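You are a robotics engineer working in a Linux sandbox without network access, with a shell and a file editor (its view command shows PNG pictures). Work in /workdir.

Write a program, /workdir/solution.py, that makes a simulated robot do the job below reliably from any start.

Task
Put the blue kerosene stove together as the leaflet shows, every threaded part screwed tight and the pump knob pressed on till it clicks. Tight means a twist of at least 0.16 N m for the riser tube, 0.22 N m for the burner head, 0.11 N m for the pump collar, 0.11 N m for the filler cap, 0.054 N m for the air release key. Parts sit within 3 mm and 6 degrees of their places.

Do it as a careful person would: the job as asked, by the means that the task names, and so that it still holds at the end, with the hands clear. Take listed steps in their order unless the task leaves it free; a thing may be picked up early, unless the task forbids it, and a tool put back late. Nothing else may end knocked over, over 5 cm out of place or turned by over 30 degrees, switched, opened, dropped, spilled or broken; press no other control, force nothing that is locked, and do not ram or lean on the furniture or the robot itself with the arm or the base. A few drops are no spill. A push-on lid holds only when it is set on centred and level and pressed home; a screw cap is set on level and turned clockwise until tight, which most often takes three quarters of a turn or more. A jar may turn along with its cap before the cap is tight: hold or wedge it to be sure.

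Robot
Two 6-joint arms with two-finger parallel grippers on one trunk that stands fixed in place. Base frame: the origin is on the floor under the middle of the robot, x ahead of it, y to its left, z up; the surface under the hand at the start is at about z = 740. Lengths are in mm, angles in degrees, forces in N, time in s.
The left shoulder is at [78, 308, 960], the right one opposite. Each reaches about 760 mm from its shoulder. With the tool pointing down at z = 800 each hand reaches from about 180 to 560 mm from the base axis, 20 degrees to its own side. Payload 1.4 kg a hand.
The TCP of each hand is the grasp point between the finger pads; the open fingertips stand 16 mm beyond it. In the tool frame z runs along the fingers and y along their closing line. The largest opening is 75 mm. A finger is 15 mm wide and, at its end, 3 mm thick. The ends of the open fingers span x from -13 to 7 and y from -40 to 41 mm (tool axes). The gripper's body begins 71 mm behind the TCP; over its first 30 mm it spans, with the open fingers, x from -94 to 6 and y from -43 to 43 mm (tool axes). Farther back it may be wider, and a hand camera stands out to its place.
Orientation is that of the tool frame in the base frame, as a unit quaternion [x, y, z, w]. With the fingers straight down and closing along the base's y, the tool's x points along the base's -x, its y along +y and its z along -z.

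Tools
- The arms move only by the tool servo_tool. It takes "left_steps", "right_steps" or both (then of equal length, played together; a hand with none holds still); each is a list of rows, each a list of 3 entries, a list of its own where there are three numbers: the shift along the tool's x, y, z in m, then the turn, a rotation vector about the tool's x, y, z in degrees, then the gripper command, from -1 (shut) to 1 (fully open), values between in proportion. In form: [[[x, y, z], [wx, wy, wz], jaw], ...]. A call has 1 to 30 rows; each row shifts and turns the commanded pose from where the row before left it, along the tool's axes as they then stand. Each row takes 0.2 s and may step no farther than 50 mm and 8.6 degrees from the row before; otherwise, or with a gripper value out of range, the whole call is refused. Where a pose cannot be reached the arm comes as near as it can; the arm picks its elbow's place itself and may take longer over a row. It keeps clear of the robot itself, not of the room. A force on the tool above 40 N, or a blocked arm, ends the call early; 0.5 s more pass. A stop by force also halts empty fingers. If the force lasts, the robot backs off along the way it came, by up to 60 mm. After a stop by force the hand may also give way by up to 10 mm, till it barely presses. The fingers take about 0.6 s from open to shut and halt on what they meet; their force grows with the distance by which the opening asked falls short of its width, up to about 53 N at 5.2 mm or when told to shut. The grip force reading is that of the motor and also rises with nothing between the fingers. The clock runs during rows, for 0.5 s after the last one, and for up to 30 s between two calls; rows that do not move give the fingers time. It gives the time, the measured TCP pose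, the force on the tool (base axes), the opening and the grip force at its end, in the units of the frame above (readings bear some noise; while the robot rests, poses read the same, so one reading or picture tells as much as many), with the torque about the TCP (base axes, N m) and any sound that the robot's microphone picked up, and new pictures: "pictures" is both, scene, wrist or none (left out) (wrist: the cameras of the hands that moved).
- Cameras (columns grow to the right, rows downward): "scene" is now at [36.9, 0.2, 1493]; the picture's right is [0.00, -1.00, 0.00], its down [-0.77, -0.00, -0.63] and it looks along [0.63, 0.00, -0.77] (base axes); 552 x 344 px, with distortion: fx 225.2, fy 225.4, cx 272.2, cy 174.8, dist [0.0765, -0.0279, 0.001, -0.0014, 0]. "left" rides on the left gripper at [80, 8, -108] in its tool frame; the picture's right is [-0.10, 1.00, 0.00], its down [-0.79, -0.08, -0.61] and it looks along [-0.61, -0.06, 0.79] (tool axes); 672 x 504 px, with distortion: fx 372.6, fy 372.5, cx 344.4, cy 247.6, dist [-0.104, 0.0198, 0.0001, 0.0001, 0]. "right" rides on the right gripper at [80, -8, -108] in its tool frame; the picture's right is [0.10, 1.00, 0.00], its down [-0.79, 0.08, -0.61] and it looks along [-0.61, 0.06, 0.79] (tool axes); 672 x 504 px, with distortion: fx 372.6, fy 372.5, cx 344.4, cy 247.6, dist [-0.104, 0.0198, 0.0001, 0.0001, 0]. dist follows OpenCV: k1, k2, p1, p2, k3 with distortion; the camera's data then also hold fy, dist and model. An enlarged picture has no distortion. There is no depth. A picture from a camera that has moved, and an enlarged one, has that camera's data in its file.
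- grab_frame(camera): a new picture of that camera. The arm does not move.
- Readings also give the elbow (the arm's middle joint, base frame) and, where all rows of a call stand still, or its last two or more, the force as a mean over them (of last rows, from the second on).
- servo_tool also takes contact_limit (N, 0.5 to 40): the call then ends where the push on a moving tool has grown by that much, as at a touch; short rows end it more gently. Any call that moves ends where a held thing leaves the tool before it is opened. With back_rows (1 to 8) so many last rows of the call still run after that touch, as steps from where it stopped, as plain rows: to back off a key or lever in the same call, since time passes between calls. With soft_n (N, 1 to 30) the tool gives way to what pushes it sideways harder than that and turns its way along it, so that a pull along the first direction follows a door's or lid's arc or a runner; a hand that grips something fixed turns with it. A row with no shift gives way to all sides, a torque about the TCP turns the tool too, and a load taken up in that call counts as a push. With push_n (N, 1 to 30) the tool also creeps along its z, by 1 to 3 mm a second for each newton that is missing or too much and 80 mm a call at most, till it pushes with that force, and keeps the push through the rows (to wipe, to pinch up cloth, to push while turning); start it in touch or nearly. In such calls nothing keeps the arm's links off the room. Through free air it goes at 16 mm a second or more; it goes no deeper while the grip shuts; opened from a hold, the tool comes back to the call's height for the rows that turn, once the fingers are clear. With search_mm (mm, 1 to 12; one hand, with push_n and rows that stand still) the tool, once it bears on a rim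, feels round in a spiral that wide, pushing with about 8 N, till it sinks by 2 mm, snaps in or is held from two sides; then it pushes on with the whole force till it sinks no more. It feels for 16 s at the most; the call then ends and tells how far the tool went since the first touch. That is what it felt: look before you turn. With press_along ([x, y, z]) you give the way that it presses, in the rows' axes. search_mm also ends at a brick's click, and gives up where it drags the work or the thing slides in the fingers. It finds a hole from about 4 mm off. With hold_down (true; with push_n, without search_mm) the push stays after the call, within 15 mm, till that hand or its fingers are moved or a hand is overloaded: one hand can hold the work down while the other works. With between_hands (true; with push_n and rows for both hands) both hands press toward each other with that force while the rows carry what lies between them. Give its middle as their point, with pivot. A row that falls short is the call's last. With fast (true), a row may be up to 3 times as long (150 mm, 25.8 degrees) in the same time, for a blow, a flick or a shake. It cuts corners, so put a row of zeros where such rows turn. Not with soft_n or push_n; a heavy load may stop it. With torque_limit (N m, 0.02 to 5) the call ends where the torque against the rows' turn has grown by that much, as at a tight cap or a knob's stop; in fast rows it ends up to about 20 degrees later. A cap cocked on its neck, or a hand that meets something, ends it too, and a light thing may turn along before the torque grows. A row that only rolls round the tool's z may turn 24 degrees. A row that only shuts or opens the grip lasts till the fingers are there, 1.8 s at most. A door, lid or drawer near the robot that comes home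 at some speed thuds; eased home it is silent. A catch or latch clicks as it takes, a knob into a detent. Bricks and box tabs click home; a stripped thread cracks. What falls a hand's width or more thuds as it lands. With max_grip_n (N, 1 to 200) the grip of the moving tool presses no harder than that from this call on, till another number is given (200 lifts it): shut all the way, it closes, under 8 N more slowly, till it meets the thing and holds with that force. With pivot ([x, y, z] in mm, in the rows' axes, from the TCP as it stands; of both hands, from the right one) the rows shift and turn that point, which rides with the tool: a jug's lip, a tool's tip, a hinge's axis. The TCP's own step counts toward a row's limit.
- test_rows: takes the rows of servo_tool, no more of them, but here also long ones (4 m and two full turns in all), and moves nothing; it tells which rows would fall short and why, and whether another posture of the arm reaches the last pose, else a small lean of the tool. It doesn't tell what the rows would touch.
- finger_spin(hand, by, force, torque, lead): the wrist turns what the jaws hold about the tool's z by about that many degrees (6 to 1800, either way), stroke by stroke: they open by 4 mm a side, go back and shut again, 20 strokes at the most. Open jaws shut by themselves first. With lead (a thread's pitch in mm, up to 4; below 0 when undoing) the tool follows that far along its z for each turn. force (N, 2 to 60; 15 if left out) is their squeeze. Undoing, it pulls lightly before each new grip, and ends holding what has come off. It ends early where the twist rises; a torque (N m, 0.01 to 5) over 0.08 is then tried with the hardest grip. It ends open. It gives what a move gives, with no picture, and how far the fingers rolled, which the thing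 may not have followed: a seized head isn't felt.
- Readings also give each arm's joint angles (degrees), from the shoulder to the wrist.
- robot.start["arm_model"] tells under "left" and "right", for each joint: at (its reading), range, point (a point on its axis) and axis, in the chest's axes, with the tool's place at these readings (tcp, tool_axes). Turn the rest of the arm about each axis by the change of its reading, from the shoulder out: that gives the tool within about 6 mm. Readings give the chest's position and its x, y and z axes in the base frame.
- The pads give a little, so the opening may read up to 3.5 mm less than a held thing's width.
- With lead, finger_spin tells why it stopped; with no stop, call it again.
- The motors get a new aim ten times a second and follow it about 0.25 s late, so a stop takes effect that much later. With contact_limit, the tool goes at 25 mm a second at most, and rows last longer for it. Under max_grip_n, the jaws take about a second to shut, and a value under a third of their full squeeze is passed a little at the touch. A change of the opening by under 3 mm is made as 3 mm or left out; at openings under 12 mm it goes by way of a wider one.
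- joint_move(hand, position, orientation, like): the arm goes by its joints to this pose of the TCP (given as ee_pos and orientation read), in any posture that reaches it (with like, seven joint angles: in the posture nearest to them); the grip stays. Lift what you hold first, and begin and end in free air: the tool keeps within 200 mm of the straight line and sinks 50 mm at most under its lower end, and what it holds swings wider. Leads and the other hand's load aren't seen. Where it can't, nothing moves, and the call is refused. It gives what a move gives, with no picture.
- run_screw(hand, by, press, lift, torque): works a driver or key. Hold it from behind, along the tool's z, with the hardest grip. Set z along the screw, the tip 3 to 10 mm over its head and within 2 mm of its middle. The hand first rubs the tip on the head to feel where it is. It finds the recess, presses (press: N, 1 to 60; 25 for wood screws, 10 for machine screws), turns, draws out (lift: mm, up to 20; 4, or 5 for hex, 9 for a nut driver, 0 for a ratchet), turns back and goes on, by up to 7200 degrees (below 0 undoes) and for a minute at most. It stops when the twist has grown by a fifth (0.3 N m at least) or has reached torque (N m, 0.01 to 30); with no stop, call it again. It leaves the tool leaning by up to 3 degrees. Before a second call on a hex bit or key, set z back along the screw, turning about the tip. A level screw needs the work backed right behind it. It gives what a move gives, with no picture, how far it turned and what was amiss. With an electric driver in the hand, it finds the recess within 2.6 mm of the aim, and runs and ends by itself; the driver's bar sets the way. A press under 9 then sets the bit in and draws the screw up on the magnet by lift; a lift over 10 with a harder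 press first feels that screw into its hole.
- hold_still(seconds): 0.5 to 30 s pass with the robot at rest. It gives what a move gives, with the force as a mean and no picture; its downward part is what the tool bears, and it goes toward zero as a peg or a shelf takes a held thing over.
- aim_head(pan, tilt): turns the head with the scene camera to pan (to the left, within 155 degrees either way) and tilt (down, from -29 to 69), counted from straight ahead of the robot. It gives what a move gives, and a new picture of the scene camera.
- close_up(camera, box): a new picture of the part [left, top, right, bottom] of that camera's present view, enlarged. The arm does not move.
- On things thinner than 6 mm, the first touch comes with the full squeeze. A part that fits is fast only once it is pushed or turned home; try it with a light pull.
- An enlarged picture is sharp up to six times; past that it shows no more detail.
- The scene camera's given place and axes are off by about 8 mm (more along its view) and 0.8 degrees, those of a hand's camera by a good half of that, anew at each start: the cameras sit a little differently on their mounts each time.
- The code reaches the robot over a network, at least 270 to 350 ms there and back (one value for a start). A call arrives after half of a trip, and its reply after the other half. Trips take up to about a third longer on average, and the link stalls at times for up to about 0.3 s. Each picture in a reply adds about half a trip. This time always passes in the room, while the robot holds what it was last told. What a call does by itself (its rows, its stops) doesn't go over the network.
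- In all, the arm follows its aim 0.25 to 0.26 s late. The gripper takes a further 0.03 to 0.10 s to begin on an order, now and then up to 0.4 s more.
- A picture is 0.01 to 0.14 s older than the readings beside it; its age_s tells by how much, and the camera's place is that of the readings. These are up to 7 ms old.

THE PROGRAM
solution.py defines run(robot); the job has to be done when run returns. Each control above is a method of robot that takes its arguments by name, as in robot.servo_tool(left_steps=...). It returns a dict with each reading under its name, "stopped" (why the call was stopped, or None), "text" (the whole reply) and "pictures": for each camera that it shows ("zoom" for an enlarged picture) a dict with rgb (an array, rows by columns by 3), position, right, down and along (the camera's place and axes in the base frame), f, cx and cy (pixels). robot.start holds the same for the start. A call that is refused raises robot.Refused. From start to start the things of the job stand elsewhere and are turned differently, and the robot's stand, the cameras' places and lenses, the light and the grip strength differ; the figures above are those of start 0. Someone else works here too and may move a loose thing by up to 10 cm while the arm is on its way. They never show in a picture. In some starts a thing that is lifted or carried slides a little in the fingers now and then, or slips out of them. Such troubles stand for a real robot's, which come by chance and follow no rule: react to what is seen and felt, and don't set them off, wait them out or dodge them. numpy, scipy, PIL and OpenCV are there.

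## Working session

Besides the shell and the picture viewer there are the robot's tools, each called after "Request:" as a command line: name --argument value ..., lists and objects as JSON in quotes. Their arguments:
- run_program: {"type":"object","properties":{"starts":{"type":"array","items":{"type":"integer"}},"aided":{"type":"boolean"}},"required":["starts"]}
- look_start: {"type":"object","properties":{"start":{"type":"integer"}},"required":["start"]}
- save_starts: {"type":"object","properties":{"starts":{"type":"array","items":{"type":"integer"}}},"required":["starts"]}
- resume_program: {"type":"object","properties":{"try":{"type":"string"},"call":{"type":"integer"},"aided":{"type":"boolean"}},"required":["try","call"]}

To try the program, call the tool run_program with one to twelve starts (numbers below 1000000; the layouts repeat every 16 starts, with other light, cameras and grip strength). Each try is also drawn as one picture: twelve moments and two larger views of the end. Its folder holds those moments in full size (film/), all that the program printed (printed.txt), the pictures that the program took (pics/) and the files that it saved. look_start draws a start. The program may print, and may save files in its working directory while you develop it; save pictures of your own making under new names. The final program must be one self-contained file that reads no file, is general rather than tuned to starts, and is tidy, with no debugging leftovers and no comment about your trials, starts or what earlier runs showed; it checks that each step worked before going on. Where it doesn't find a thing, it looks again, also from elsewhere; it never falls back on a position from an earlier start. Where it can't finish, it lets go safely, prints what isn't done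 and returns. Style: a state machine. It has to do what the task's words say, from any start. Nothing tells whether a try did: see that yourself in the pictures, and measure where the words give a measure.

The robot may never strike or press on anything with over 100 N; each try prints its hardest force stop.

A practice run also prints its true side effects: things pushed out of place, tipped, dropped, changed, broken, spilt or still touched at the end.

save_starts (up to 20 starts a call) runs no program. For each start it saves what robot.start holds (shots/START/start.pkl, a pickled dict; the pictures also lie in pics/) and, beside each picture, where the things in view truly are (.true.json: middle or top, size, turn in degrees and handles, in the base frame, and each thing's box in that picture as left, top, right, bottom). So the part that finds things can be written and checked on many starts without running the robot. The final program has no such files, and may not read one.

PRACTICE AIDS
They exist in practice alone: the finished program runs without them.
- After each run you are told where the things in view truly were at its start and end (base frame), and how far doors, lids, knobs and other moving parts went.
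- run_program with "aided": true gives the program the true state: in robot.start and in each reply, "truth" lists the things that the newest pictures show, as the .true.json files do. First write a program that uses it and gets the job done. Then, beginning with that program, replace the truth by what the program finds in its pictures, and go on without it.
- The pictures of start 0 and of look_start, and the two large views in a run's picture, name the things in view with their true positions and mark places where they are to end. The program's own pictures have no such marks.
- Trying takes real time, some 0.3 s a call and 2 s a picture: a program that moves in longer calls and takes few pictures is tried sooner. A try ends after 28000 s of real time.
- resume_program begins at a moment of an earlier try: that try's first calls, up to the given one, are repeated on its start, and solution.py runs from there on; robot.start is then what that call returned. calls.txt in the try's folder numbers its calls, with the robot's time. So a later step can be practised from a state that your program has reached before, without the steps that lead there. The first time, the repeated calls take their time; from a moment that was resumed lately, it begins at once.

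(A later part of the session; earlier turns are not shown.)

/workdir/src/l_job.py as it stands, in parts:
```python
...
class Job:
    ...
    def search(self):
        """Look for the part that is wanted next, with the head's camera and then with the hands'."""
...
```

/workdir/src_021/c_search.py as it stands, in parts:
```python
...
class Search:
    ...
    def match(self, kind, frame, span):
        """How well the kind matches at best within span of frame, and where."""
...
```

Request:
run_program --starts '[400,401,402,403,404,405,407,409,411,412,413,414]' --aided true

```text
start 400: the program ran to its end; ended at 1648 s after 590 calls; force stops 0; side effects: none; picture: runs/022_start400/film.png
truly, at the start (base frame, mm): stove tank middle [518.0, 37.0, 801.0], turned -97.0 degrees; priming cup middle [452.0, -246.0, 746.0], turned -87.0 degrees; inner burner cap middle [618.0, -169.0, 749.0], turned -102.0 degrees; outer burner cap middle [583.0, -254.0, 754.0], turned -79.0 degrees; stove leg middle [402.0, 407.0, 827.0], turned -170.0 degrees; stove leg middle [411.0, 358.0, 827.0], turned -170.0 degrees; stove leg middle [419.0, 309.0, 827.0], turned -170.0 degrees; pot ring middle [617.0, 382.0, 750.0], turned -77.0 degrees; pump plunger middle [413.0, 257.0, 800.0], turned -80.0 degrees; riser tube middle [443.0, -183.0, 769.0], turned -75.0 degrees; burner head middle [435.0, -328.0, 763.0], turned -77.0 degrees; pump collar middle [522.0, -309.0, 747.0], turned -69.0 degrees; pump knob middle [679.0, -345.0, 751.0], turned -121.0 degrees; filler cap middle [401.0, 504.0, 752.0], turned -72.0 degrees; air release key middle [548.0, -362.0, 751.0], turned -83.0 degrees; stove leg rack middle [412.0, 333.0, 759.0], turned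 -80.0 degrees
truly, at the end (base frame, mm): stove tank middle [311.0, -25.0, 801.0], turned -91.0 degrees; priming cup middle [313.0, 44.0, 822.0], turned -72.0 degrees; outer burner cap middle [312.0, 45.0, 866.0], turned -47.0 degrees; stove leg middle [314.0, 107.0, 827.0], turned 89.0 degrees; stove leg middle [368.0, 10.0, 827.0], turned -31.0 degrees; stove leg middle [256.0, 13.0, 827.0], turned -151.0 degrees; pot ring middle [617.0, 382.0, 750.0], turned -77.0 degrees; pump plunger middle [337.0, -122.0, 850.0], turned -131.0 degrees; riser tube middle [312.0, 44.0, 799.0], turned -106.0 degrees; burner head middle [312.0, 44.0, 841.0], turned -47.0 degrees; pump collar middle [338.0, -122.0, 859.0], turned -2.0 degrees; pump knob middle [337.0, -122.0, 902.0], turned -76.0 degrees; filler cap middle [278.0, -120.0, 858.0], turned -148.0 degrees; air release key middle [278.0, -120.0, 875.0], turned -151.0 degrees; stove leg rack middle [412.0, 332.0, 759.0], turned -80.0 degrees
Setback: the fingers stand at 0.0 mm instead of 36.5
Setback: the leg is nowhere in sight
Setback: the leg is nowhere in sight
Setback: the leg is nowhere in sight
Setback: the leg is nowhere in sight
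Setback: the leg is nowhere in sight
Not done: leg, pot ring, filler cap, air release key, pump plunger, pump collar, pump knob
The stove is put together.

start 401: the simulator could not run this start; take another

start 402: the simulator could not run this start; take another

start 403: the program ran to its end; ended at 1647 s after 594 calls; force stops 0; side effects: none; picture: runs/022_start403/film.png
truly, at the start (base frame, mm): stove tank middle [540.0, 37.0, 801.0], turned -92.0 degrees; priming cup middle [486.0, -247.0, 746.0], turned -85.0 degrees; inner burner cap middle [492.0, -185.0, 749.0], turned -72.0 degrees; outer burner cap middle [612.0, -199.0, 754.0], turned -90.0 degrees; stove leg middle [515.0, 400.0, 827.0], turned 154.0 degrees; stove leg middle [493.0, 356.0, 827.0], turned 154.0 degrees; stove leg middle [471.0, 311.0, 827.0], turned 154.0 degrees; pot ring middle [665.0, 354.0, 750.0], turned -76.0 degrees; pump plunger middle [436.0, 272.0, 800.0], turned -116.0 degrees; riser tube middle [421.0, -170.0, 769.0], turned -75.0 degrees; burner head middle [407.0, -235.0, 763.0], turned -109.0 degrees; pump collar middle [483.0, -321.0, 747.0], turned -63.0 degrees; pump knob middle [587.0, -301.0, 751.0], turned -83.0 degrees; filler cap middle [424.0, 492.0, 752.0], turned -105.0 degrees; air release key middle [403.0, -371.0, 751.0], turned -54.0 degrees; stove leg rack middle [480.0, 334.0, 759.0], turned -116.0 degrees
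truly, at the end (base frame, mm): stove tank middle [340.0, -27.0, 801.0], turned -87.0 degrees; priming cup middle [486.0, -247.0, 746.0], turned -85.0 degrees; inner burner cap middle [492.0, -185.0, 749.0], turned -72.0 degrees; outer burner cap middle [593.0, -218.0, 754.0], turned 81.0 degrees; stove leg middle [515.0, 401.0, 827.0], turned 154.0 degrees; stove leg middle [493.0, 356.0, 827.0], turned 154.0 degrees; stove leg middle [471.0, 311.0, 827.0], turned 154.0 degrees; pot ring middle [665.0, 354.0, 750.0], turned -76.0 degrees; pump plunger middle [373.0, -122.0, 850.0], turned 145.0 degrees; riser tube middle [376.0, -338.0, 753.0], turned -25.0 degrees; burner head middle [407.0, -235.0, 763.0], turned -109.0 degrees; pump collar middle [374.0, -121.0, 859.0], turned -44.0 degrees; pump knob middle [373.0, -122.0, 902.0], turned 162.0 degrees; filler cap middle [314.0, -125.0, 858.0], turned -124.0 degrees; air release key middle [314.0, -125.0, 875.0], turned 34.0 degrees; stove leg rack middle [480.0, 334.0, 759.0], turned -116.0 degrees
Setback: the fingers stand at 0.0 mm instead of 41.4
Setback: the fingers stand at 0.0 mm instead of 25.4
Setback: the fingers stand at 0.0 mm instead of 25.4
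Setback: the fingers stand at 0.0 mm instead of 25.4
Setback: the fingers stand at 0.0 mm instead of 25.4
Setback: the fingers stand at 0.0 mm instead of 25.4
Setback: the fingers stand at 0.0 mm instead of 25.4
Not done: riser tube, priming cup, burner head, inner burner cap, outer burner cap, leg, leg, leg, pot ring, filler cap, air release key, pump plunger, pump collar, pump knob
Setback: the leg is out of reach
Setback: the leg is out of reach
Setback: the leg is out of reach
Setback: the leg is out of reach
Setback: the leg is out of reach
Setback: the leg is out of reach
Setback: the leg is out of reach
Not done: leg, leg, leg, pot ring, filler cap, air release key, pump plunger, pump collar, pump knob
Setback: the pump knob does not go in
The stove is put together.

start 404: the program ran to its end; ended at 1626 s after 570 calls; force stops 0; side effects: none; picture: runs/022_start404/film.png
truly, at the start (base frame, mm): stove tank middle [512.0, -10.0, 801.0], turned -96.0 degrees; priming cup middle [405.0, -281.0, 746.0], turned -79.0 degrees; inner burner cap middle [549.0, -233.0, 749.0], turned -108.0 degrees; outer burner cap middle [671.0, -269.0, 754.0], turned -99.0 degrees; stove leg middle [457.0, 370.0, 827.0], turned 167.0 degrees; stove leg middle [445.0, 321.0, 827.0], turned 167.0 degrees; stove leg middle [434.0, 272.0, 827.0], turned 167.0 degrees; pot ring middle [657.0, 271.0, 750.0], turned -74.0 degrees; pump plunger middle [408.0, 227.0, 800.0], turned -103.0 degrees; riser tube middle [497.0, -232.0, 769.0], turned -103.0 degrees; burner head middle [469.0, -373.0, 763.0], turned -87.0 degrees; pump collar middle [629.0, -343.0, 747.0], turned -74.0 degrees; pump knob middle [564.0, -355.0, 751.0], turned -83.0 degrees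; filler cap middle [411.0, 466.0, 752.0], turned -54.0 degrees; air release key middle [513.0, -311.0, 751.0], turned -54.0 degrees; stove leg rack middle [437.0, 297.0, 759.0], turned -103.0 degrees
truly, at the end (base frame, mm): stove tank middle [329.0, -25.0, 801.0], turned -90.0 degrees; outer burner cap middle [329.0, 44.0, 866.0], turned -53.0 degrees; stove leg middle [328.0, 108.0, 827.0], turned 90.0 degrees; stove leg middle [384.0, 11.0, 827.0], turned -30.0 degrees; stove leg middle [273.0, 11.0, 827.0], turned -149.0 degrees; pot ring middle [327.0, 44.0, 902.0], turned -179.0 degrees; pump plunger middle [358.0, -122.0, 850.0], turned -150.0 degrees; burner head middle [328.0, 43.0, 841.0], turned -43.0 degrees; pump collar middle [358.0, -122.0, 859.0], turned -44.0 degrees; pump knob middle [358.0, -122.0, 902.0], turned -50.0 degrees; filler cap middle [298.0, -122.0, 858.0], turned -167.0 degrees; air release key middle [298.0, -122.0, 875.0], turned 30.0 degrees; stove leg rack middle [437.0, 297.0, 759.0], turned -103.0 degrees
The stove is put together.

start 405: the program did not end by itself; ended at 584 s after 209 calls; force stops 0; side effects: pstove riser is still touched; picture: runs/022_start405/film.png
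truly, at the start (base frame, mm): stove tank middle [539.0, -1.0, 801.0], turned -99.0 degrees; priming cup middle [384.0, -223.0, 746.0], turned -105.0 degrees; inner burner cap middle [566.0, -206.0, 749.0], turned -73.0 degrees; outer burner cap middle [460.0, -213.0, 754.0], turned -88.0 degrees; stove leg middle [496.0, 373.0, 827.0], turned -180.0 degrees; stove leg middle [496.0, 323.0, 827.0], turned -180.0 degrees; stove leg middle [496.0, 273.0, 827.0], turned -180.0 degrees; pot ring middle [666.0, 331.0, 750.0], turned -96.0 degrees; pump plunger middle [481.0, 223.0, 800.0], turned -90.0 degrees; riser tube middle [388.0, -134.0, 769.0], turned -84.0 degrees; burner head middle [464.0, -365.0, 763.0], turned -93.0 degrees; pump collar middle [594.0, -320.0, 747.0], turned -110.0 degrees; pump knob middle [589.0, -263.0, 751.0], turned -129.0 degrees; filler cap middle [590.0, 489.0, 752.0], turned -56.0 degrees; air release key middle [518.0, -492.0, 751.0], turned -111.0 degrees; stove leg rack middle [493.0, 298.0, 759.0], turned -90.0 degrees
truly, at the end (base frame, mm): stove tank middle [319.0, -25.0, 801.0], turned -87.0 degrees; stove leg middle [496.0, 373.0, 827.0], turned -180.0 degrees; stove leg middle [496.0, 323.0, 827.0], turned -180.0 degrees; stove leg middle [496.0, 273.0, 827.0], turned -180.0 degrees; pot ring middle [666.0, 331.0, 750.0], turned -96.0 degrees; pump plunger middle [481.0, 223.0, 800.0], turned -90.0 degrees; riser tube middle [313.0, 38.0, 807.0], turned 18.0 degrees; burner head middle [464.0, -365.0, 763.0], turned -93.0 degrees; pump collar middle [363.0, -432.0, 747.0], turned -109.0 degrees; filler cap middle [471.0, -108.0, 752.0], turned -119.0 degrees; air release key middle [470.0, -489.0, 751.0], turned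 -119.0 degrees; stove leg rack middle [493.0, 298.0, 759.0], turned -90.0 degrees

start 407: the program ran to its end; ended at 1882 s after 669 calls; force stops 0; side effects: none; picture: runs/022_start407/film.png
truly, at the start (base frame, mm): stove tank middle [653.0, 39.0, 801.0], turned -89.0 degrees; priming cup middle [504.0, -244.0, 746.0], turned -95.0 degrees; inner burner cap middle [569.0, -225.0, 749.0], turned -124.0 degrees; outer burner cap middle [622.0, -281.0, 754.0], turned -103.0 degrees; stove leg middle [431.0, 347.0, 827.0], turned 169.0 degrees; stove leg middle [422.0, 298.0, 827.0], turned 169.0 degrees; stove leg middle [412.0, 249.0, 827.0], turned 169.0 degrees; pot ring middle [598.0, 310.0, 750.0], turned -84.0 degrees; pump plunger middle [388.0, 203.0, 800.0], turned -101.0 degrees; riser tube middle [468.0, -138.0, 769.0], turned -57.0 degrees; burner head middle [381.0, -203.0, 763.0], turned -55.0 degrees; pump collar middle [553.0, -322.0, 747.0], turned -79.0 degrees; pump knob middle [657.0, -357.0, 751.0], turned -89.0 degrees; filler cap middle [357.0, 450.0, 752.0], turned -71.0 degrees; air release key middle [470.0, -425.0, 751.0], turned -104.0 degrees; stove leg rack middle [415.0, 274.0, 759.0], turned -101.0 degrees
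truly, at the end (base frame, mm): stove tank middle [337.0, -21.0, 801.0], turned -87.0 degrees; outer burner cap middle [333.0, 47.0, 866.0], turned -73.0 degrees; stove leg middle [330.0, 112.0, 827.0], turned 93.0 degrees; stove leg middle [391.0, 18.0, 827.0], turned -27.0 degrees; stove leg middle [280.0, 13.0, 827.0], turned -147.0 degrees; pot ring middle [335.0, 44.0, 902.0], turned -88.0 degrees; pump plunger middle [370.0, -116.0, 850.0], turned -153.0 degrees; burner head middle [334.0, 48.0, 841.0], turned -38.0 degrees; pump collar middle [370.0, -116.0, 859.0], turned -106.0 degrees; pump knob middle [370.0, -116.0, 902.0], turned -56.0 degrees; filler cap middle [310.0, -119.0, 858.0], turned 170.0 degrees; air release key middle [310.0, -119.0, 875.0], turned 33.0 degrees; stove leg rack middle [414.0, 275.0, 759.0], turned -101.0 degrees
The stove is put together.

start 409: the program ran to its end; ended at 2516 s after 847 calls; force stops 1, the hardest at 40 N; side effects: none; picture: runs/022_start409/film.png
truly, at the start (base frame, mm): stove tank middle [514.0, 34.0, 801.0], turned -91.0 degrees; priming cup middle [358.0, -139.0, 746.0], turned -127.0 degrees; inner burner cap middle [528.0, -219.0, 749.0], turned -106.0 degrees; outer burner cap middle [579.0, -263.0, 754.0], turned -92.0 degrees; stove leg middle [446.0, 420.0, 827.0], turned -176.0 degrees; stove leg middle [450.0, 370.0, 827.0], turned -176.0 degrees; stove leg middle [453.0, 320.0, 827.0], turned -176.0 degrees; pot ring middle [607.0, 296.0, 750.0], turned -90.0 degrees; pump plunger middle [442.0, 269.0, 800.0], turned -86.0 degrees; riser tube middle [450.0, -163.0, 769.0], turned -98.0 degrees; burner head middle [391.0, -292.0, 763.0], turned -76.0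 degrees; pump collar middle [530.0, -356.0, 747.0], turned -90.0 degrees; pump knob middle [688.0, -223.0, 751.0], turned -80.0 degrees; filler cap middle [618.0, 496.0, 752.0], turned -97.0 degrees; air release key middle [468.0, -268.0, 751.0], turned -86.0 degrees; stove leg rack middle [449.0, 345.0, 759.0], turned -86.0 degrees
truly, at the end (base frame, mm): stove tank middle [503.0, -195.0, 816.0], turned 170.0 degrees; priming cup middle [568.0, -205.0, 845.0], turned -3.0 degrees; inner burner cap middle [562.0, -205.0, 885.0], turned 85.0 degrees; stove leg middle [446.0, 420.0, 827.0], turned -176.0 degrees; stove leg middle [349.0, 23.0, 744.0], turned -52.0 degrees; stove leg middle [454.0, 320.0, 827.0], turned -176.0 degrees; pot ring middle [607.0, 296.0, 750.0], turned -90.0 degrees; pump plunger middle [442.0, 269.0, 800.0], turned -86.0 degrees; riser tube middle [570.0, -206.0, 823.0], turned -76.0 degrees; burner head middle [566.0, -205.0, 865.0], turned -8.0 degrees; pump collar middle [530.0, -356.0, 747.0], turned -90.0 degrees; pump knob middle [492.0, -452.0, 751.0], turned -99.0 degrees; filler cap middle [407.0, -147.0, 861.0], turned 127.0 degrees; air release key middle [462.0, -278.0, 751.0], turned -58.0 degrees; stove leg rack middle [449.0, 345.0, 759.0], turned -86.0 degrees
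Setback: the fingers stand at 0.0 mm instead of 50
Setback: the fingers stand at 0.0 mm instead of 50
Setback: the outer burner cap is not where it was
Setback: the outer burner cap is nowhere in sight
Setback: the outer burner cap is nowhere in sight
Setback: the outer burner cap is nowhere in sight
Setback: the outer burner cap is nowhere in sight
Setback: the outer burner cap is nowhere in sight
Setback: the outer burner cap is nowhere in sight
Not done: outer burner cap, leg, leg, leg, pot ring, filler cap, air release key, pump plunger, pump collar, pump knob
Setback: the fingers stand at 0.0 mm instead of 36.5
Setback: the leg does not show in the fingers
Setback: the seat of the leg is out of reach
Setback: the seat of the leg is out of reach
Setback: the seat of the leg is out of reach
Setback: the seat of the leg is out of reach
Setback: the seat of the leg is out of reach
Not done: leg, leg, leg, pot ring, filler cap, air release key, pump plunger, pump collar, pump knob
Setback: the air release key is not where it was
Setback: the air release key is not where it was
Setback: the air release key is not where it was
Setback: the air release key is not where it was
Setback: the air release key is not where it was

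start 411: the program ran to its end; ended at 1830 s after 656 calls; force stops 0; side effects: none; picture: runs/022_start411/film.png
truly, at the start (base frame, mm): stove tank middle [641.0, 53.0, 801.0], turned -93.0 degrees; priming cup middle [410.0, -177.0, 746.0], turned -89.0 degrees; inner burner cap middle [531.0, -213.0, 749.0], turned -93.0 degrees; outer burner cap middle [602.0, -236.0, 754.0], turned -64.0 degrees; stove leg middle [376.0, 401.0, 827.0], turned -152.0 degrees; stove leg middle [399.0, 357.0, 827.0], turned -152.0 degrees; stove leg middle [422.0, 313.0, 827.0], turned -152.0 degrees; pot ring middle [655.0, 406.0, 750.0], turned -80.0 degrees; pump plunger middle [432.0, 262.0, 800.0], turned -62.0 degrees; riser tube middle [484.0, -144.0, 769.0], turned -63.0 degrees; burner head middle [400.0, -337.0, 763.0], turned -117.0 degrees; pump collar middle [464.0, -256.0, 747.0], turned -110.0 degrees; pump knob middle [575.0, -337.0, 751.0], turned -129.0 degrees; filler cap middle [471.0, 540.0, 752.0], turned -76.0 degrees; air release key middle [595.0, -394.0, 751.0], turned -108.0 degrees; stove leg rack middle [408.0, 334.0, 759.0], turned -62.0 degrees
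truly, at the end (base frame, mm): stove tank middle [325.0, -23.0, 801.0], turned -89.0 degrees; outer burner cap middle [324.0, 45.0, 866.0], turned -1.0 degrees; stove leg middle [323.0, 110.0, 827.0], turned 91.0 degrees; stove leg middle [380.0, 15.0, 827.0], turned -29.0 degrees; stove leg middle [269.0, 12.0, 827.0], turned -149.0 degrees; pot ring middle [324.0, 46.0, 902.0], turned -179.0 degrees; pump plunger middle [357.0, -118.0, 850.0], turned -121.0 degrees; riser tube middle [324.0, 46.0, 799.0], turned -44.0 degrees; burner head middle [324.0, 46.0, 841.0], turned -74.0 degrees; pump collar middle [356.0, -119.0, 859.0], turned -93.0 degrees; pump knob middle [357.0, -118.0, 902.0], turned 157.0 degrees; filler cap middle [296.0, -120.0, 858.0], turned 164.0 degrees; air release key middle [296.0, -120.0, 875.0], turned 31.0 degrees; stove leg rack middle [408.0, 334.0, 759.0], turned -62.0 degrees
The stove is put together.

start 412: the simulator could not run this start; take another

start 413: the program ran to its end; ended at 2502 s after 1010 calls; force stops 0; side effects: pstove leg0 is still touched; picture: runs/022_start413/film.png
truly, at the start (base frame, mm): stove tank middle [576.0, 35.0, 801.0], turned -95.0 degrees; priming cup middle [391.0, -206.0, 746.0], turned -54.0 degrees; inner burner cap middle [541.0, -165.0, 749.0], turned -73.0 degrees; outer burner cap middle [568.0, -236.0, 754.0], turned -99.0 degrees; stove leg middle [394.0, 404.0, 827.0], turned 168.0 degrees; stove leg middle [384.0, 355.0, 827.0], turned 168.0 degrees; stove leg middle [374.0, 306.0, 827.0], turned 168.0 degrees; pot ring middle [554.0, 332.0, 750.0], turned -95.0 degrees; pump plunger middle [349.0, 260.0, 800.0], turned -102.0 degrees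; riser tube middle [398.0, -139.0, 769.0], turned -89.0 degrees; burner head middle [487.0, -322.0, 763.0], turned -81.0 degrees; pump collar middle [459.0, -244.0, 747.0], turned -85.0 degrees; pump knob middle [733.0, -267.0, 751.0], turned -125.0 degrees; filler cap middle [479.0, 540.0, 752.0], turned -91.0 degrees; air release key middle [590.0, -389.0, 751.0], turned -103.0 degrees; stove leg rack middle [377.0, 331.0, 759.0], turned -102.0 degrees
truly, at the end (base frame, mm): stove tank middle [317.0, -22.0, 801.0], turned -86.0 degrees; priming cup middle [313.0, 47.0, 822.0], turned -31.0 degrees; outer burner cap middle [312.0, 46.0, 866.0], turned -50.0 degrees; stove leg middle [303.0, 109.0, 866.0], turned 95.0 degrees; stove leg middle [371.0, 18.0, 827.0], turned -26.0 degrees; stove leg middle [259.0, 11.0, 827.0], turned -147.0 degrees; pump plunger middle [349.0, 259.0, 800.0], turned -101.0 degrees; riser tube middle [313.0, 47.0, 799.0], turned -42.0 degrees; burner head middle [313.0, 47.0, 841.0], turned -43.0 degrees; pump collar middle [459.0, -244.0, 747.0], turned -85.0 degrees; pump knob middle [733.0, -267.0, 751.0], turned -125.0 degrees; filler cap middle [450.0, -70.0, 752.0], turned -173.0 degrees; air release key middle [486.0, -450.0, 751.0], turned -101.0 degrees; stove leg rack middle [375.0, 331.0, 759.0], turned -101.0 degrees
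Setback: the priming cup does not slide down
Setback: the leg does not go in
Setback: the leg does not slide down
Setback: the leg does not slide down
Setback: the leg does not go in
Setback: the leg does not go in

start 414: the simulator could not run this start; take another
```

```bash
cd /workdir && cat > tl.py <<'E'
import sys,glob,re
for d in sorted(glob.glob('/workdir/runs/'+sys.argv[1])):
    out=[]; tries=0; lastp=None
    for l in open(d+'/dev.txt'):
        m=re.match(r'(\d+)s c(\d+) p(\d+) (.*)',l)
        if not m: out.append('!'+l.strip()[:60]); continue
        t,s=m[1],m[4]
        if s.startswith('====='):
            n=s[6:].split()[0 if s[6:].split()[0] in('riser','inner','outer','filler') else -1]
            if n!=lastp: out.append(f'\n  {t} {n}' if 0 else f'| {t} {n}')
            lastp=n if n!='leg' else None
        elif s.startswith('try'): out.append('t')
        elif s.startswith('SETBACK'): 
            x='['+re.sub(r"SETBACK Trouble\('|'\)|the |fingers ",'',s)[:34]+']'
            out.append(f'{t}{x}' if not(out and out[-1].endswith(x)) else '"'+x[:0]); 
        elif s.startswith('put'): out.append('put:'+s.split()[1][:5]+s.split()[2][:3])
        elif s.startswith('tank ['): out.append(f'{t}tank'+re.search(r'\[.*?\]',s)[0].replace(' 740.0',''))
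        elif s.startswith(('SKIP','CUT')): out.append(s[:12])
        elif "'heard'" in s: out.append('<'+re.search(r"'heard': '([^']*)",s)[1][:14]+'>')
        elif 'stopped in row' in s: out.append('STOP')
    print(d[-3:],' '.join(out).replace('t t','tt').replace('t t','tt'),t,'\n')
E
python3 tl.py '022_*'
```

```text
400 151tank[316.6 42.5] put:innerbur put:fillecap put:pumpkno | 268 riser t | 386 cup t | 431 head t | 562 inner t | 632 outer t | 699 leg tt | 815 leg t | 880 leg t STOP 962[stand at 0.0 mm instead of 36.5] | 972 leg 972[leg is nowhere in sight] | 974 leg 974[leg is nowhere in sight] | 977 leg 977[leg is nowhere in sight] | 979 leg 979[leg is nowhere in sight] | 982 leg 982[leg is nowhere in sight] SKIP leg | 986 filler t | 1109 key t | 1288 plunger t | 1356 collar ttttt STOP | 1576 knob t <snap> 1640 

401 put:primicup put:risertub put:innerbur 249tank[323.6 49.6] STOP 295[stand at 0.0 mm instead of 41.4] put:fillecap | 332 riser t | 458 cup tt | 535 head tttttttt STOP 728[have lost burner head] 749[burner head is not on stove] 921[burner head is nowhere in sight] " 1194[burner head is nowhere in sight] " 1326 

402 put:risertub 188tank[319.9 46.9] put:outerbur put:fillecap put:airrel put:pumpcol | 324 riser tttttttttttt 610[riser tube does not go in] ttt | 811 cup t | 866 head t | 1016 inner t | 1068 outer ttt | 1173 leg 1173 

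403 put:risertub 191tank[320.5 38.2] STOP 239[stand at 0.0 mm instead of 41.4] put:fillecap | 280 riser STOP 305[stand at 0.0 mm instead of 25.4] " 405[stand at 0.0 mm instead of 25.4] " 444[stand at 0.0 mm instead of 25.4] " SKIP riser t | 469 leg 469[leg is out of reach] | 474 leg 474[leg is out of reach] | 479 leg 479[leg is out of reach] | 484 leg 484[leg is out of reach] | 489 leg 489[leg is out of reach] | 493 leg 493[leg is out of reach] | 498 leg 498[leg is out of reach] SKIP leg | 498 filler t | 610 key t | 761 plunger t | 886 collar tt | 1042 knob put:pumpkno t STOP t STOP tttttt STOP tttt 1594[pump knob does not go in] t <snap> 1639 

404 142tank[315.4 45.1] put:outerbur put:fillecap put:pumpcol | 266 riser t | 387 cup t | 443 head t | 572 inner t | 636 outer t | 705 leg tt | 843 leg t | 904 leg t | 968 ring t | 1023 filler t | 1200 key t | 1339 plunger t | 1409 collar tt | 1549 knob t <snap> 1619 

405 put:risertub 179tank[318.4 39.0] 257tank[319.2 40.4] 332tank[319.6 40.8] 415tank[320.0 40.9] put:fillecap put:airrel put:pumpcol put:pumpkno | 551 riser t 582 

407 put:burnehea put:risertub 220tank[322.8 40.3] put:outerbur put:fillecap put:pumpkno | 339 riser ttttttttt | 652 cup t | 723 head t | 912 inner t | 974 outer t | 1038 leg t | 1106 leg t | 1172 leg t | 1266 ring tt | 1325 filler t | 1446 key t | 1596 plunger t | 1665 collar tt | 1807 knob t <snap> 1875 

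409 STOP 94[stand at 0.0 mm instead of 50] 188tank[315.9 44.3] put:fillecap put:pumpkno | 272 riser ttttttttt | 597 cup <thud> 665[stand at 0.0 mm instead of 50] tttt | 873 head t | 1029 inner t | 1097 outer 1107[outer burner cap is not where it w] 1285[outer burner cap is nowhere in sig] " 1546[outer burner cap is nowhere in sig] " 1816[outer burner cap is nowhere in sig] " SKIP outer b | 1952 leg STOP 1970[stand at 0.0 mm instead of 36.5] | 1977 leg t STOP tt 2114[leg does not show in fingers] 2114[seat of leg is out of reach] " 2114[seat of leg is out of reach] " 2114[seat of leg is out of reach] <thud> put:leg[41 SKIP leg | 2134 filler tt | 2274 key 2284[air release key is not where it wa] " 2374[air release key is not where it wa] " 2468[air release key is not where it wa] CUT 2516 

411 put:primicup put:risertub 216tank[321.9 39.6] put:outerbur put:fillecap put:airrel | 328 riser tt | 479 cup t | 535 head t | 685 inner t | 786 outer ttt | 888 leg t | 949 leg t | 1012 leg t | 1074 ring t | 1179 filler tttt | 1375 key t | 1518 plunger t | 1596 collar tt | 1750 knob t <snap> 1823 

412 156tank[319.1 42.0] put:risertub put:fillecap put:pumpkno | 279 riser t | 400 cup t | 457 head t | 613 inner t | 675 outer 697 

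413 put:risertub 191tank[315.5 40.6] put:fillecap put:airrel | 272 riser tt | 409 cup ttt 478[priming cup does not slide down] tttt | 561 head t | 728 inner t | 820 outer t | 883 leg tttttttttttt 1144[leg does not go in] t | 1173 leg tttttttt | 1456 leg t 1519[leg does not slide down] tttttttt 1727[leg does not slide down] tttttttttttt 2004[leg does not go in] tttttttttttt 2282[leg does not go in] tttttttttt CUT 2502 

414 put:risertub put:outerbur put:innerbur 249tank[322.1 39.7] put:fillecap | 307 riser STOP 330[stand at 6.5 mm instead of 25.4] t | 489 cup put:primicup ttt 603[priming cup does not slide down] t 657[priming cup is not on stove] 664 
```

```bash
cd /workdir && cat > ins.sh <<'E'
#!/bin/bash
# ins.sh start t0 t1 [regex]
awk -v a=$2 -v b=$3 '{t=$1+0; if(t>=a&&t<=b) print}' /workdir/runs/${RUN:-022}_start$1/dev.txt | grep "${4:-landed\|shove\|lower\|stirred\|measured\|SETBACK\|in hand\|shut\|REPLY\|tip \|SITS}" | sed 's/ c[0-9]* / /; s/  */ /g; s/\.0 / /g; s/ \.00/ 0/g; s/-\.00/0/g' | cut -c1-${W:-130}
E
chmod +x ins.sh; ./ins.sh 402 324 480 | head -50; echo; ./ins.sh 407 339 450 | head -30
```

```text
337s p30 shut 24.7 [.53 1 .58] (T [335.3 2.7] 0 57 -45 1)
340s p30 tip 6 0 [-.60 -.80 0] [50.9 47.3 76.3 52.8 2.5 9.2] (-105 75)
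345s p32 in hand [-.19 -.12 .27 .04 1.1 -1.1] .98 199
345s p32 measured [-7.5 .97 22.0] 4.5 24.7 (T [.45 -9.2] 51 110 -13 5)
360s p32 landed [-1.3 -2.5 8.6] 6.2 24.7 (T [4.3 -2.1] 37 98 -14 7)
362s p32 shove 1 2.7 .79 -.61 (T [2.3 -1.2] 36 97 -14 7)
364s p32 shove 2 3.9 1.3 -.49 (T [2.3 -1.2] 36 97 -14 7)
366s p32 shove 3.1 4.2 1.6 -.56 (T [2.3 -1.2] 36 97 -14 7)
367s p32 shove 4.5 4.6 2 -.59 (T [2.3 -1.2] 36 97 -14 7)
369s p32 lower 3 2.5 [.26 2.4 8.2] .90 24.7 (T [-1.7 .78] 39 96 -15 1)
375s p32 landed [-3 -1.2 8.3] 6 24.7 (T [4.3 -3.1] 37 97 -15 6)
377s p32 shove 1 .27 .07 -.51 (T [4.3 -3.1] 37 97 -15 6)
379s p32 shove 2 .49 .23 -.45 (T [4.3 -3.1] 37 97 -15 6)
381s p32 shove 3.1 4 .17 -.49 (T [1.3 -1.2] 36 97 -15 6)
383s p32 shove 4.5 4.4 .49 -.43 (T [1.3 -1.2] 36 97 -15 6)
385s p32 lower 3 2.5 [-.28 2.5 8.1] .82 24.7 (T [-1.7 .78] 39 96 -15 1)
395s p32 landed [-1.3 -2.8 9.6] 6.3 24.7 (T [6.3 -2.1] 38 99 -15 6)
397s p32 shove 1 -.26 -.03 -1.3 (T [6.3 -2.1] 37 97 -15 6)
399s p32 shove 2 -.10 -.04 -1.4 (T [6.3 -2.1] 37 97 -15 6)
401s p32 shove 3.1 .41 .11 -1.3 (T [6.3 -2.1] 37 97 -15 6)
402s p32 shove 4.5 2.1 .10 -1 (T [5.3 -1.1] 37 98 -15 6)
404s p32 shove 5.8 39.2 -.49 2.8 (T [-23.1 19.4] 38 102 -14 14)
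408s p34 in hand [.14 -.11 .10 .02 1.8 -.78] .97 205
408s p34 measured [1.7 -2.2 24.4] 5.3 24.7 (T [4.3 -.12] 53 113 -15 5)
422s p34 landed [-2.1 -.89 8.8] 5.6 24.7 (T [2.4 -4.2] 37 97 -15 6)
424s p34 shove 1 .35 .05 -.10 (T [2.4 -4.2] 37 97 -15 6)
426s p34 shove 2 2.5 -.01 -.18 (T [1.3 -3.2] 37 97 -15 6)
428s p34 shove 3.1 2.9 .09 -.21 (T [1.3 -2.2] 37 97 -15 6)
430s p34 shove 4.5 3.6 -.03 .01 (T [1.3 -2.2] 37 97 -15 6)
432s p34 lower 3 2.5 [.25 3.2 8.7] 1.3 24.7 (T [-2.7 .76] 39 97 -15 1)
440s p34 landed [-1.7 -3.3 8.4] 6.1 24.7 (T [5.4 -4.1] 37 97 -15 6)
441s p34 shove 1 .50 .40 .11 (T [5.4 -4.1] 37 97 -15 6)
443s p34 shove 2 4.8 .14 -.11 (T [2.3 -1.2] 36 97 -15 7)
445s p34 shove 3.1 5.1 .22 -.01 (T [2.3 -1.2] 36 97 -15 7)
447s p34 shove 4.5 5.6 .35 0 (T [2.3 -1.2] 36 97 -15 7)
449s p34 lower 3 2.5 [1.6 2.5 8.6] 1 24.7 (T [-1.7 1.8] 39 96 -15 1)
459s p34 landed [-2.6 -2.7 8.5] 5.8 24.7 (T [4.4 -4.1] 37 97 -15 6)
461s p34 shove 1 .09 .09 -.06 (T [4.4 -4.1] 37 97 -15 6)
463s p34 shove 2 .77 .07 -.01 (T [4.4 -4.1] 37 97 -15 6)
465s p34 shove 3.1 5.2 .04 -.03 (T [1.3 -2.2] 37 97 -15 7)
467s p34 shove 4.5 5.8 .17 -.01 (T [1.3 -1.2] 37 97 -15 7)
469s p34 lower 3 2.5 [.49 2.6 8.6] 1.3 24.7 (T [-1.7 .78] 39 97 -16 1)
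477s p34 landed [-.43 -1.6 9.6] 6.1 24.7 (T [3.3 -3.1] 38 98 -15 6)
479s p34 shove 1 3.2 .06 -.56 (T [1.3 -1.2] 37 98 -15 7)

350s p30 shut 24.5 [.43 .55 -.01] (T [432.9 -36.1] 0 57 -13 0)
353s p30 tip 6 0 [-.61 -.79 0] [51.6 45 79.6 45.6 3.1 5.8] (-105 75)
359s p32 in hand [.57 -.06 -1.3 .13 .52 -.20] .98 205
359s p32 measured [-5.4 -.58 23.2] 5.1 24.5 (T [2.8 -7.6] 52 111 46 5)
375s p32 landed [-1.8 -2.1 8.4] 6.3 24.5 (T [5.1 -2.7] 37 97 45 7)
377s p32 shove 1 .40 -.10 -.04 (T [5.1 -2.7] 37 97 45 7)
378s p32 shove 2 2.6 -.18 -.21 (T [3.1 -1.6] 37 97 45 7)
380s p32 shove 3.1 2.9 -.26 -.06 (T [3.1 -1.6] 37 97 45 7)
382s p32 shove 4.5 3.2 -.22 -.09 (T [3.1 -1.6] 37 97 45 7)
384s p32 lower 3 2.5 [.90 1.3 8.4] .66 24.5 (T [-.66 2.6] 39 96 45 1)
395s p32 landed [-3.2 -2.6 8.2] 5.6 24.5 (T [5 -3.7] 37 97 45 6)
397s p32 shove 1 .60 -.01 -.08 (T [5 -3.7] 37 97 45 6)
399s p32 shove 2 .93 -.07 .09 (T [5 -3.7] 37 97 45 6)
401s p32 shove 3.1 4.9 -.22 -.12 (T [2.1 -1.5] 37 97 45 6)
403s p32 shove 4.5 5.2 -.18 -.15 (T [2.1 -1.5] 36 97 45 6)
405s p32 lower 3 2.5 [.39 2.5 8.4] .45 24.5 (T [-1.7 1.7] 39 96 45 0)
415s p32 landed [-1.9 -2.1 8.7] 6 24.5 (T [5.1 -2.7] 37 97 45 6)
417s p32 shove 1 .22 -.25 -.13 (T [5.1 -2.7] 37 97 45 6)
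419s p32 shove 2 .40 -.32 -.14 (T [5.1 -2.7] 37 97 45 6)
421s p32 shove 3.1 3.3 -.44 -.24 (T [3.2 -.59] 37 97 45 6)
423s p32 shove 4.5 3.7 -.53 -.20 (T [3.2 -.59] 37 97 45 6)
425s p32 lower 3 2.5 [-.44 .13 7.5] .20 24.5 (T [.24 .56] 38 95 44 0)
428s p34 in hand [.81 -.05 -1.5 .14 .97 -.19] .96 206
428s p34 measured [-1.7 -4 23.9] 5 24.5 (T [6 -3.7] 52 112 45 5)
443s p34 landed [-2.4 -.99 7.8] 5.5 24.5 (T [3 -4.6] 37 97 45 6)
445s p34 shove 1 .72 .03 .14 (T [3 -3.6] 37 97 45 6)
447s p34 shove 2 3.2 -.54 -.12 (T [1.1 -2.5] 37 97 45 6)
449s p34 shove 3.1 3.5 -.47 -.09 (T [1.1 -1.5] 37 97 45 6)
```

```bash
cd /workdir && grep -l "search_mm" *.py runs/*/solution.py src*/*.py 2>/dev/null | head -20; grep -n "search_mm" -B6 -A10 xp1.py | head -70; grep -h -i "search\|spiral\|felt" runs/017_start*/dev.txt | cut -c1-260 | head -12
```

```text
xp1.py
runs/017_start208/solution.py
runs/017_start210/solution.py
runs/017_start211/solution.py
runs/017_start212/solution.py
runs/017_start213/solution.py
runs/017_start215/solution.py
runs/017_start216/solution.py
runs/017_start217/solution.py
runs/017_start218/solution.py
runs/017_start220/solution.py
runs/017_start221/solution.py
runs/017_start223/solution.py
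1-import traceback, devlog
2-GROUP={208:'A',212:'A',218:'B',220:'B',210:'L',216:'L',221:'L',215:'F',223:'F',211:'P',213:'P',217:'P',0:'A',4:'B',2:'L',7:'F',3:'P'}
3-def feel(f,height,aside):
4-    hand=f.hand
5-    hand.place_at(f.tool(height+4,0,aside),f.grip[:3,3],1.5,6); f.note(' feel from')
6-    hand.send(hand.rows([hand.joints+hand.sag]))
7:    r=hand.robot.servo_tool(**{hand.side+'_steps':hand.rows([hand.order]*3)},push_n=8,search_mm=4,press_along=(hand.frame[:3,:3].T@-UP).tolist())
8-    hand.read(r); hand.halt(); f.note(' FELT'); hand.anchor(); f.note(' anchored')
9-    return f.offset[2]<height-2
10-def out(f,height,aside=0*UP):
11-    f.hand.go(shifted(f.hand.frame,(height+9-f.offset[2])*UP),step=6); f.note(' out')
12-def trials(f,height,aside=0*UP):
13-    ok=f.enter(height,aside); DEV.say('RESULT peck',f.part.kind.name,ok)
14-    if ok:
15-        f.measure(); centre=f.offset*(1,1,0)
16-    else: centre=aside
17-    across=np.cross(UP,f.sight)
266s c108 p30  FELT [.56 6.0 7.0] 2.1 24.6 (T [-2.9 2.3] 39.0 97.0 89.0 2)
292s c114 p30  FELT [.20 7.4 7.1] 2.2 24.6 (T [-3.9 2.2] 39.0 97.0 89.0 3)
546s c212 p44  FELT [2.1 .71 9.4] 2.1 47.8 (T [1.1 1.5] 86.0 101.0 33.0 2)
573s c218 p44  FELT [.66 2.4 -2.9] 2.9 47.8 (T [.18 .44] 75.0 88.0 34.0 0)
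417s c190 p48  FELT [3.9 6.5 3.0] 1.9 7.8 (T [-64.8 -.97] 10.0 164.0 -178.0 0)
443s c195 p48  FELT [2.8 9.7 3.2] 1.6 7.8 (T [-63.8 -.92] 10.0 164.0 -179.0 1)
580s c260 p56  FELT [-.27 .92 35.2] .45 7.8 (T [-57.7 -2.6] 42.0 196.0 -179.0 0)
428s c192 p46  FELT [3.1 2.5 9.9] 2.6 30.9 (T [162.3 34.0] 122.0 139.0 177.0 4)
243s c99 p28  FELT [1.0 5.7 6.3] 2.3 24.6 (T [-3.9 .96] 39.0 97.0 150.0 3)
267s c104 p28  FELT [2.6 9.8 6.6] 2.5 24.6 (T [-8.0 1.7] 39.0 97.0 150.0 3)
493s c192 p39  FELT [3.5 -.04 8.6] 1.4 46.6 (T [2.0 1.4] 87.0 101.0 75.0 1)
518s c198 p39  FELT [4.4 6.9 8.1] 3.6 46.6 (T [-4.1 3.0] 87.0 100.0 76.0 0)
```

```bash
cd /workdir; ls; wc -l src/*; free -m; nproc
```

```text
__pycache__
an1.py
an2.py
an3.py
an4.py
an5.py
bias.py
build.py
col1.py
devlog.py
devtap.py
dv.py
dv2.py
ed.py
exp.py
exp2.py
far.py
fit2.py
fit_finger.py
fit_part.py
fit_tank.py
ih.py
ins.sh
jl.py
leg3.py
lg.sh
lib0.py
m0.txt
m13.txt
mock.py
mont.py
mover.py
ov.py
pa.py
pics
r0.txt
r1.txt
reach.py
refit.py
rod.py
rp.py
runs
shots
solution.py
src
src_017
src_018
src_021
start0
t1.py
t13.py
t2.py
th.py
tl.py
tp.py
ts1.py
v
xp1.py
xp2.py
xp3.py
yawt.py
yawt2.py
      0 src/__pycache__
     96 src/a_geom.py
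    309 src/b_vision.py
    180 src/c_models.py
    113 src/c_search.py
     56 src/d_chain.py
    181 src/e_arm.py
     51 src/f_belief.py
    215 src/g_bench.py
    239 src/h_hand.py
    209 src/i_plans.py
    145 src/j_skills.py
    345 src/k_fitting.py
    309 src/l_job.py
   2448 total
               total        used        free      shared  buff/cache   available
Mem:            3984         358        3261          13         601        3625
Swap:              0           0           0
2wc: src/__pycache__: Is a directory
```

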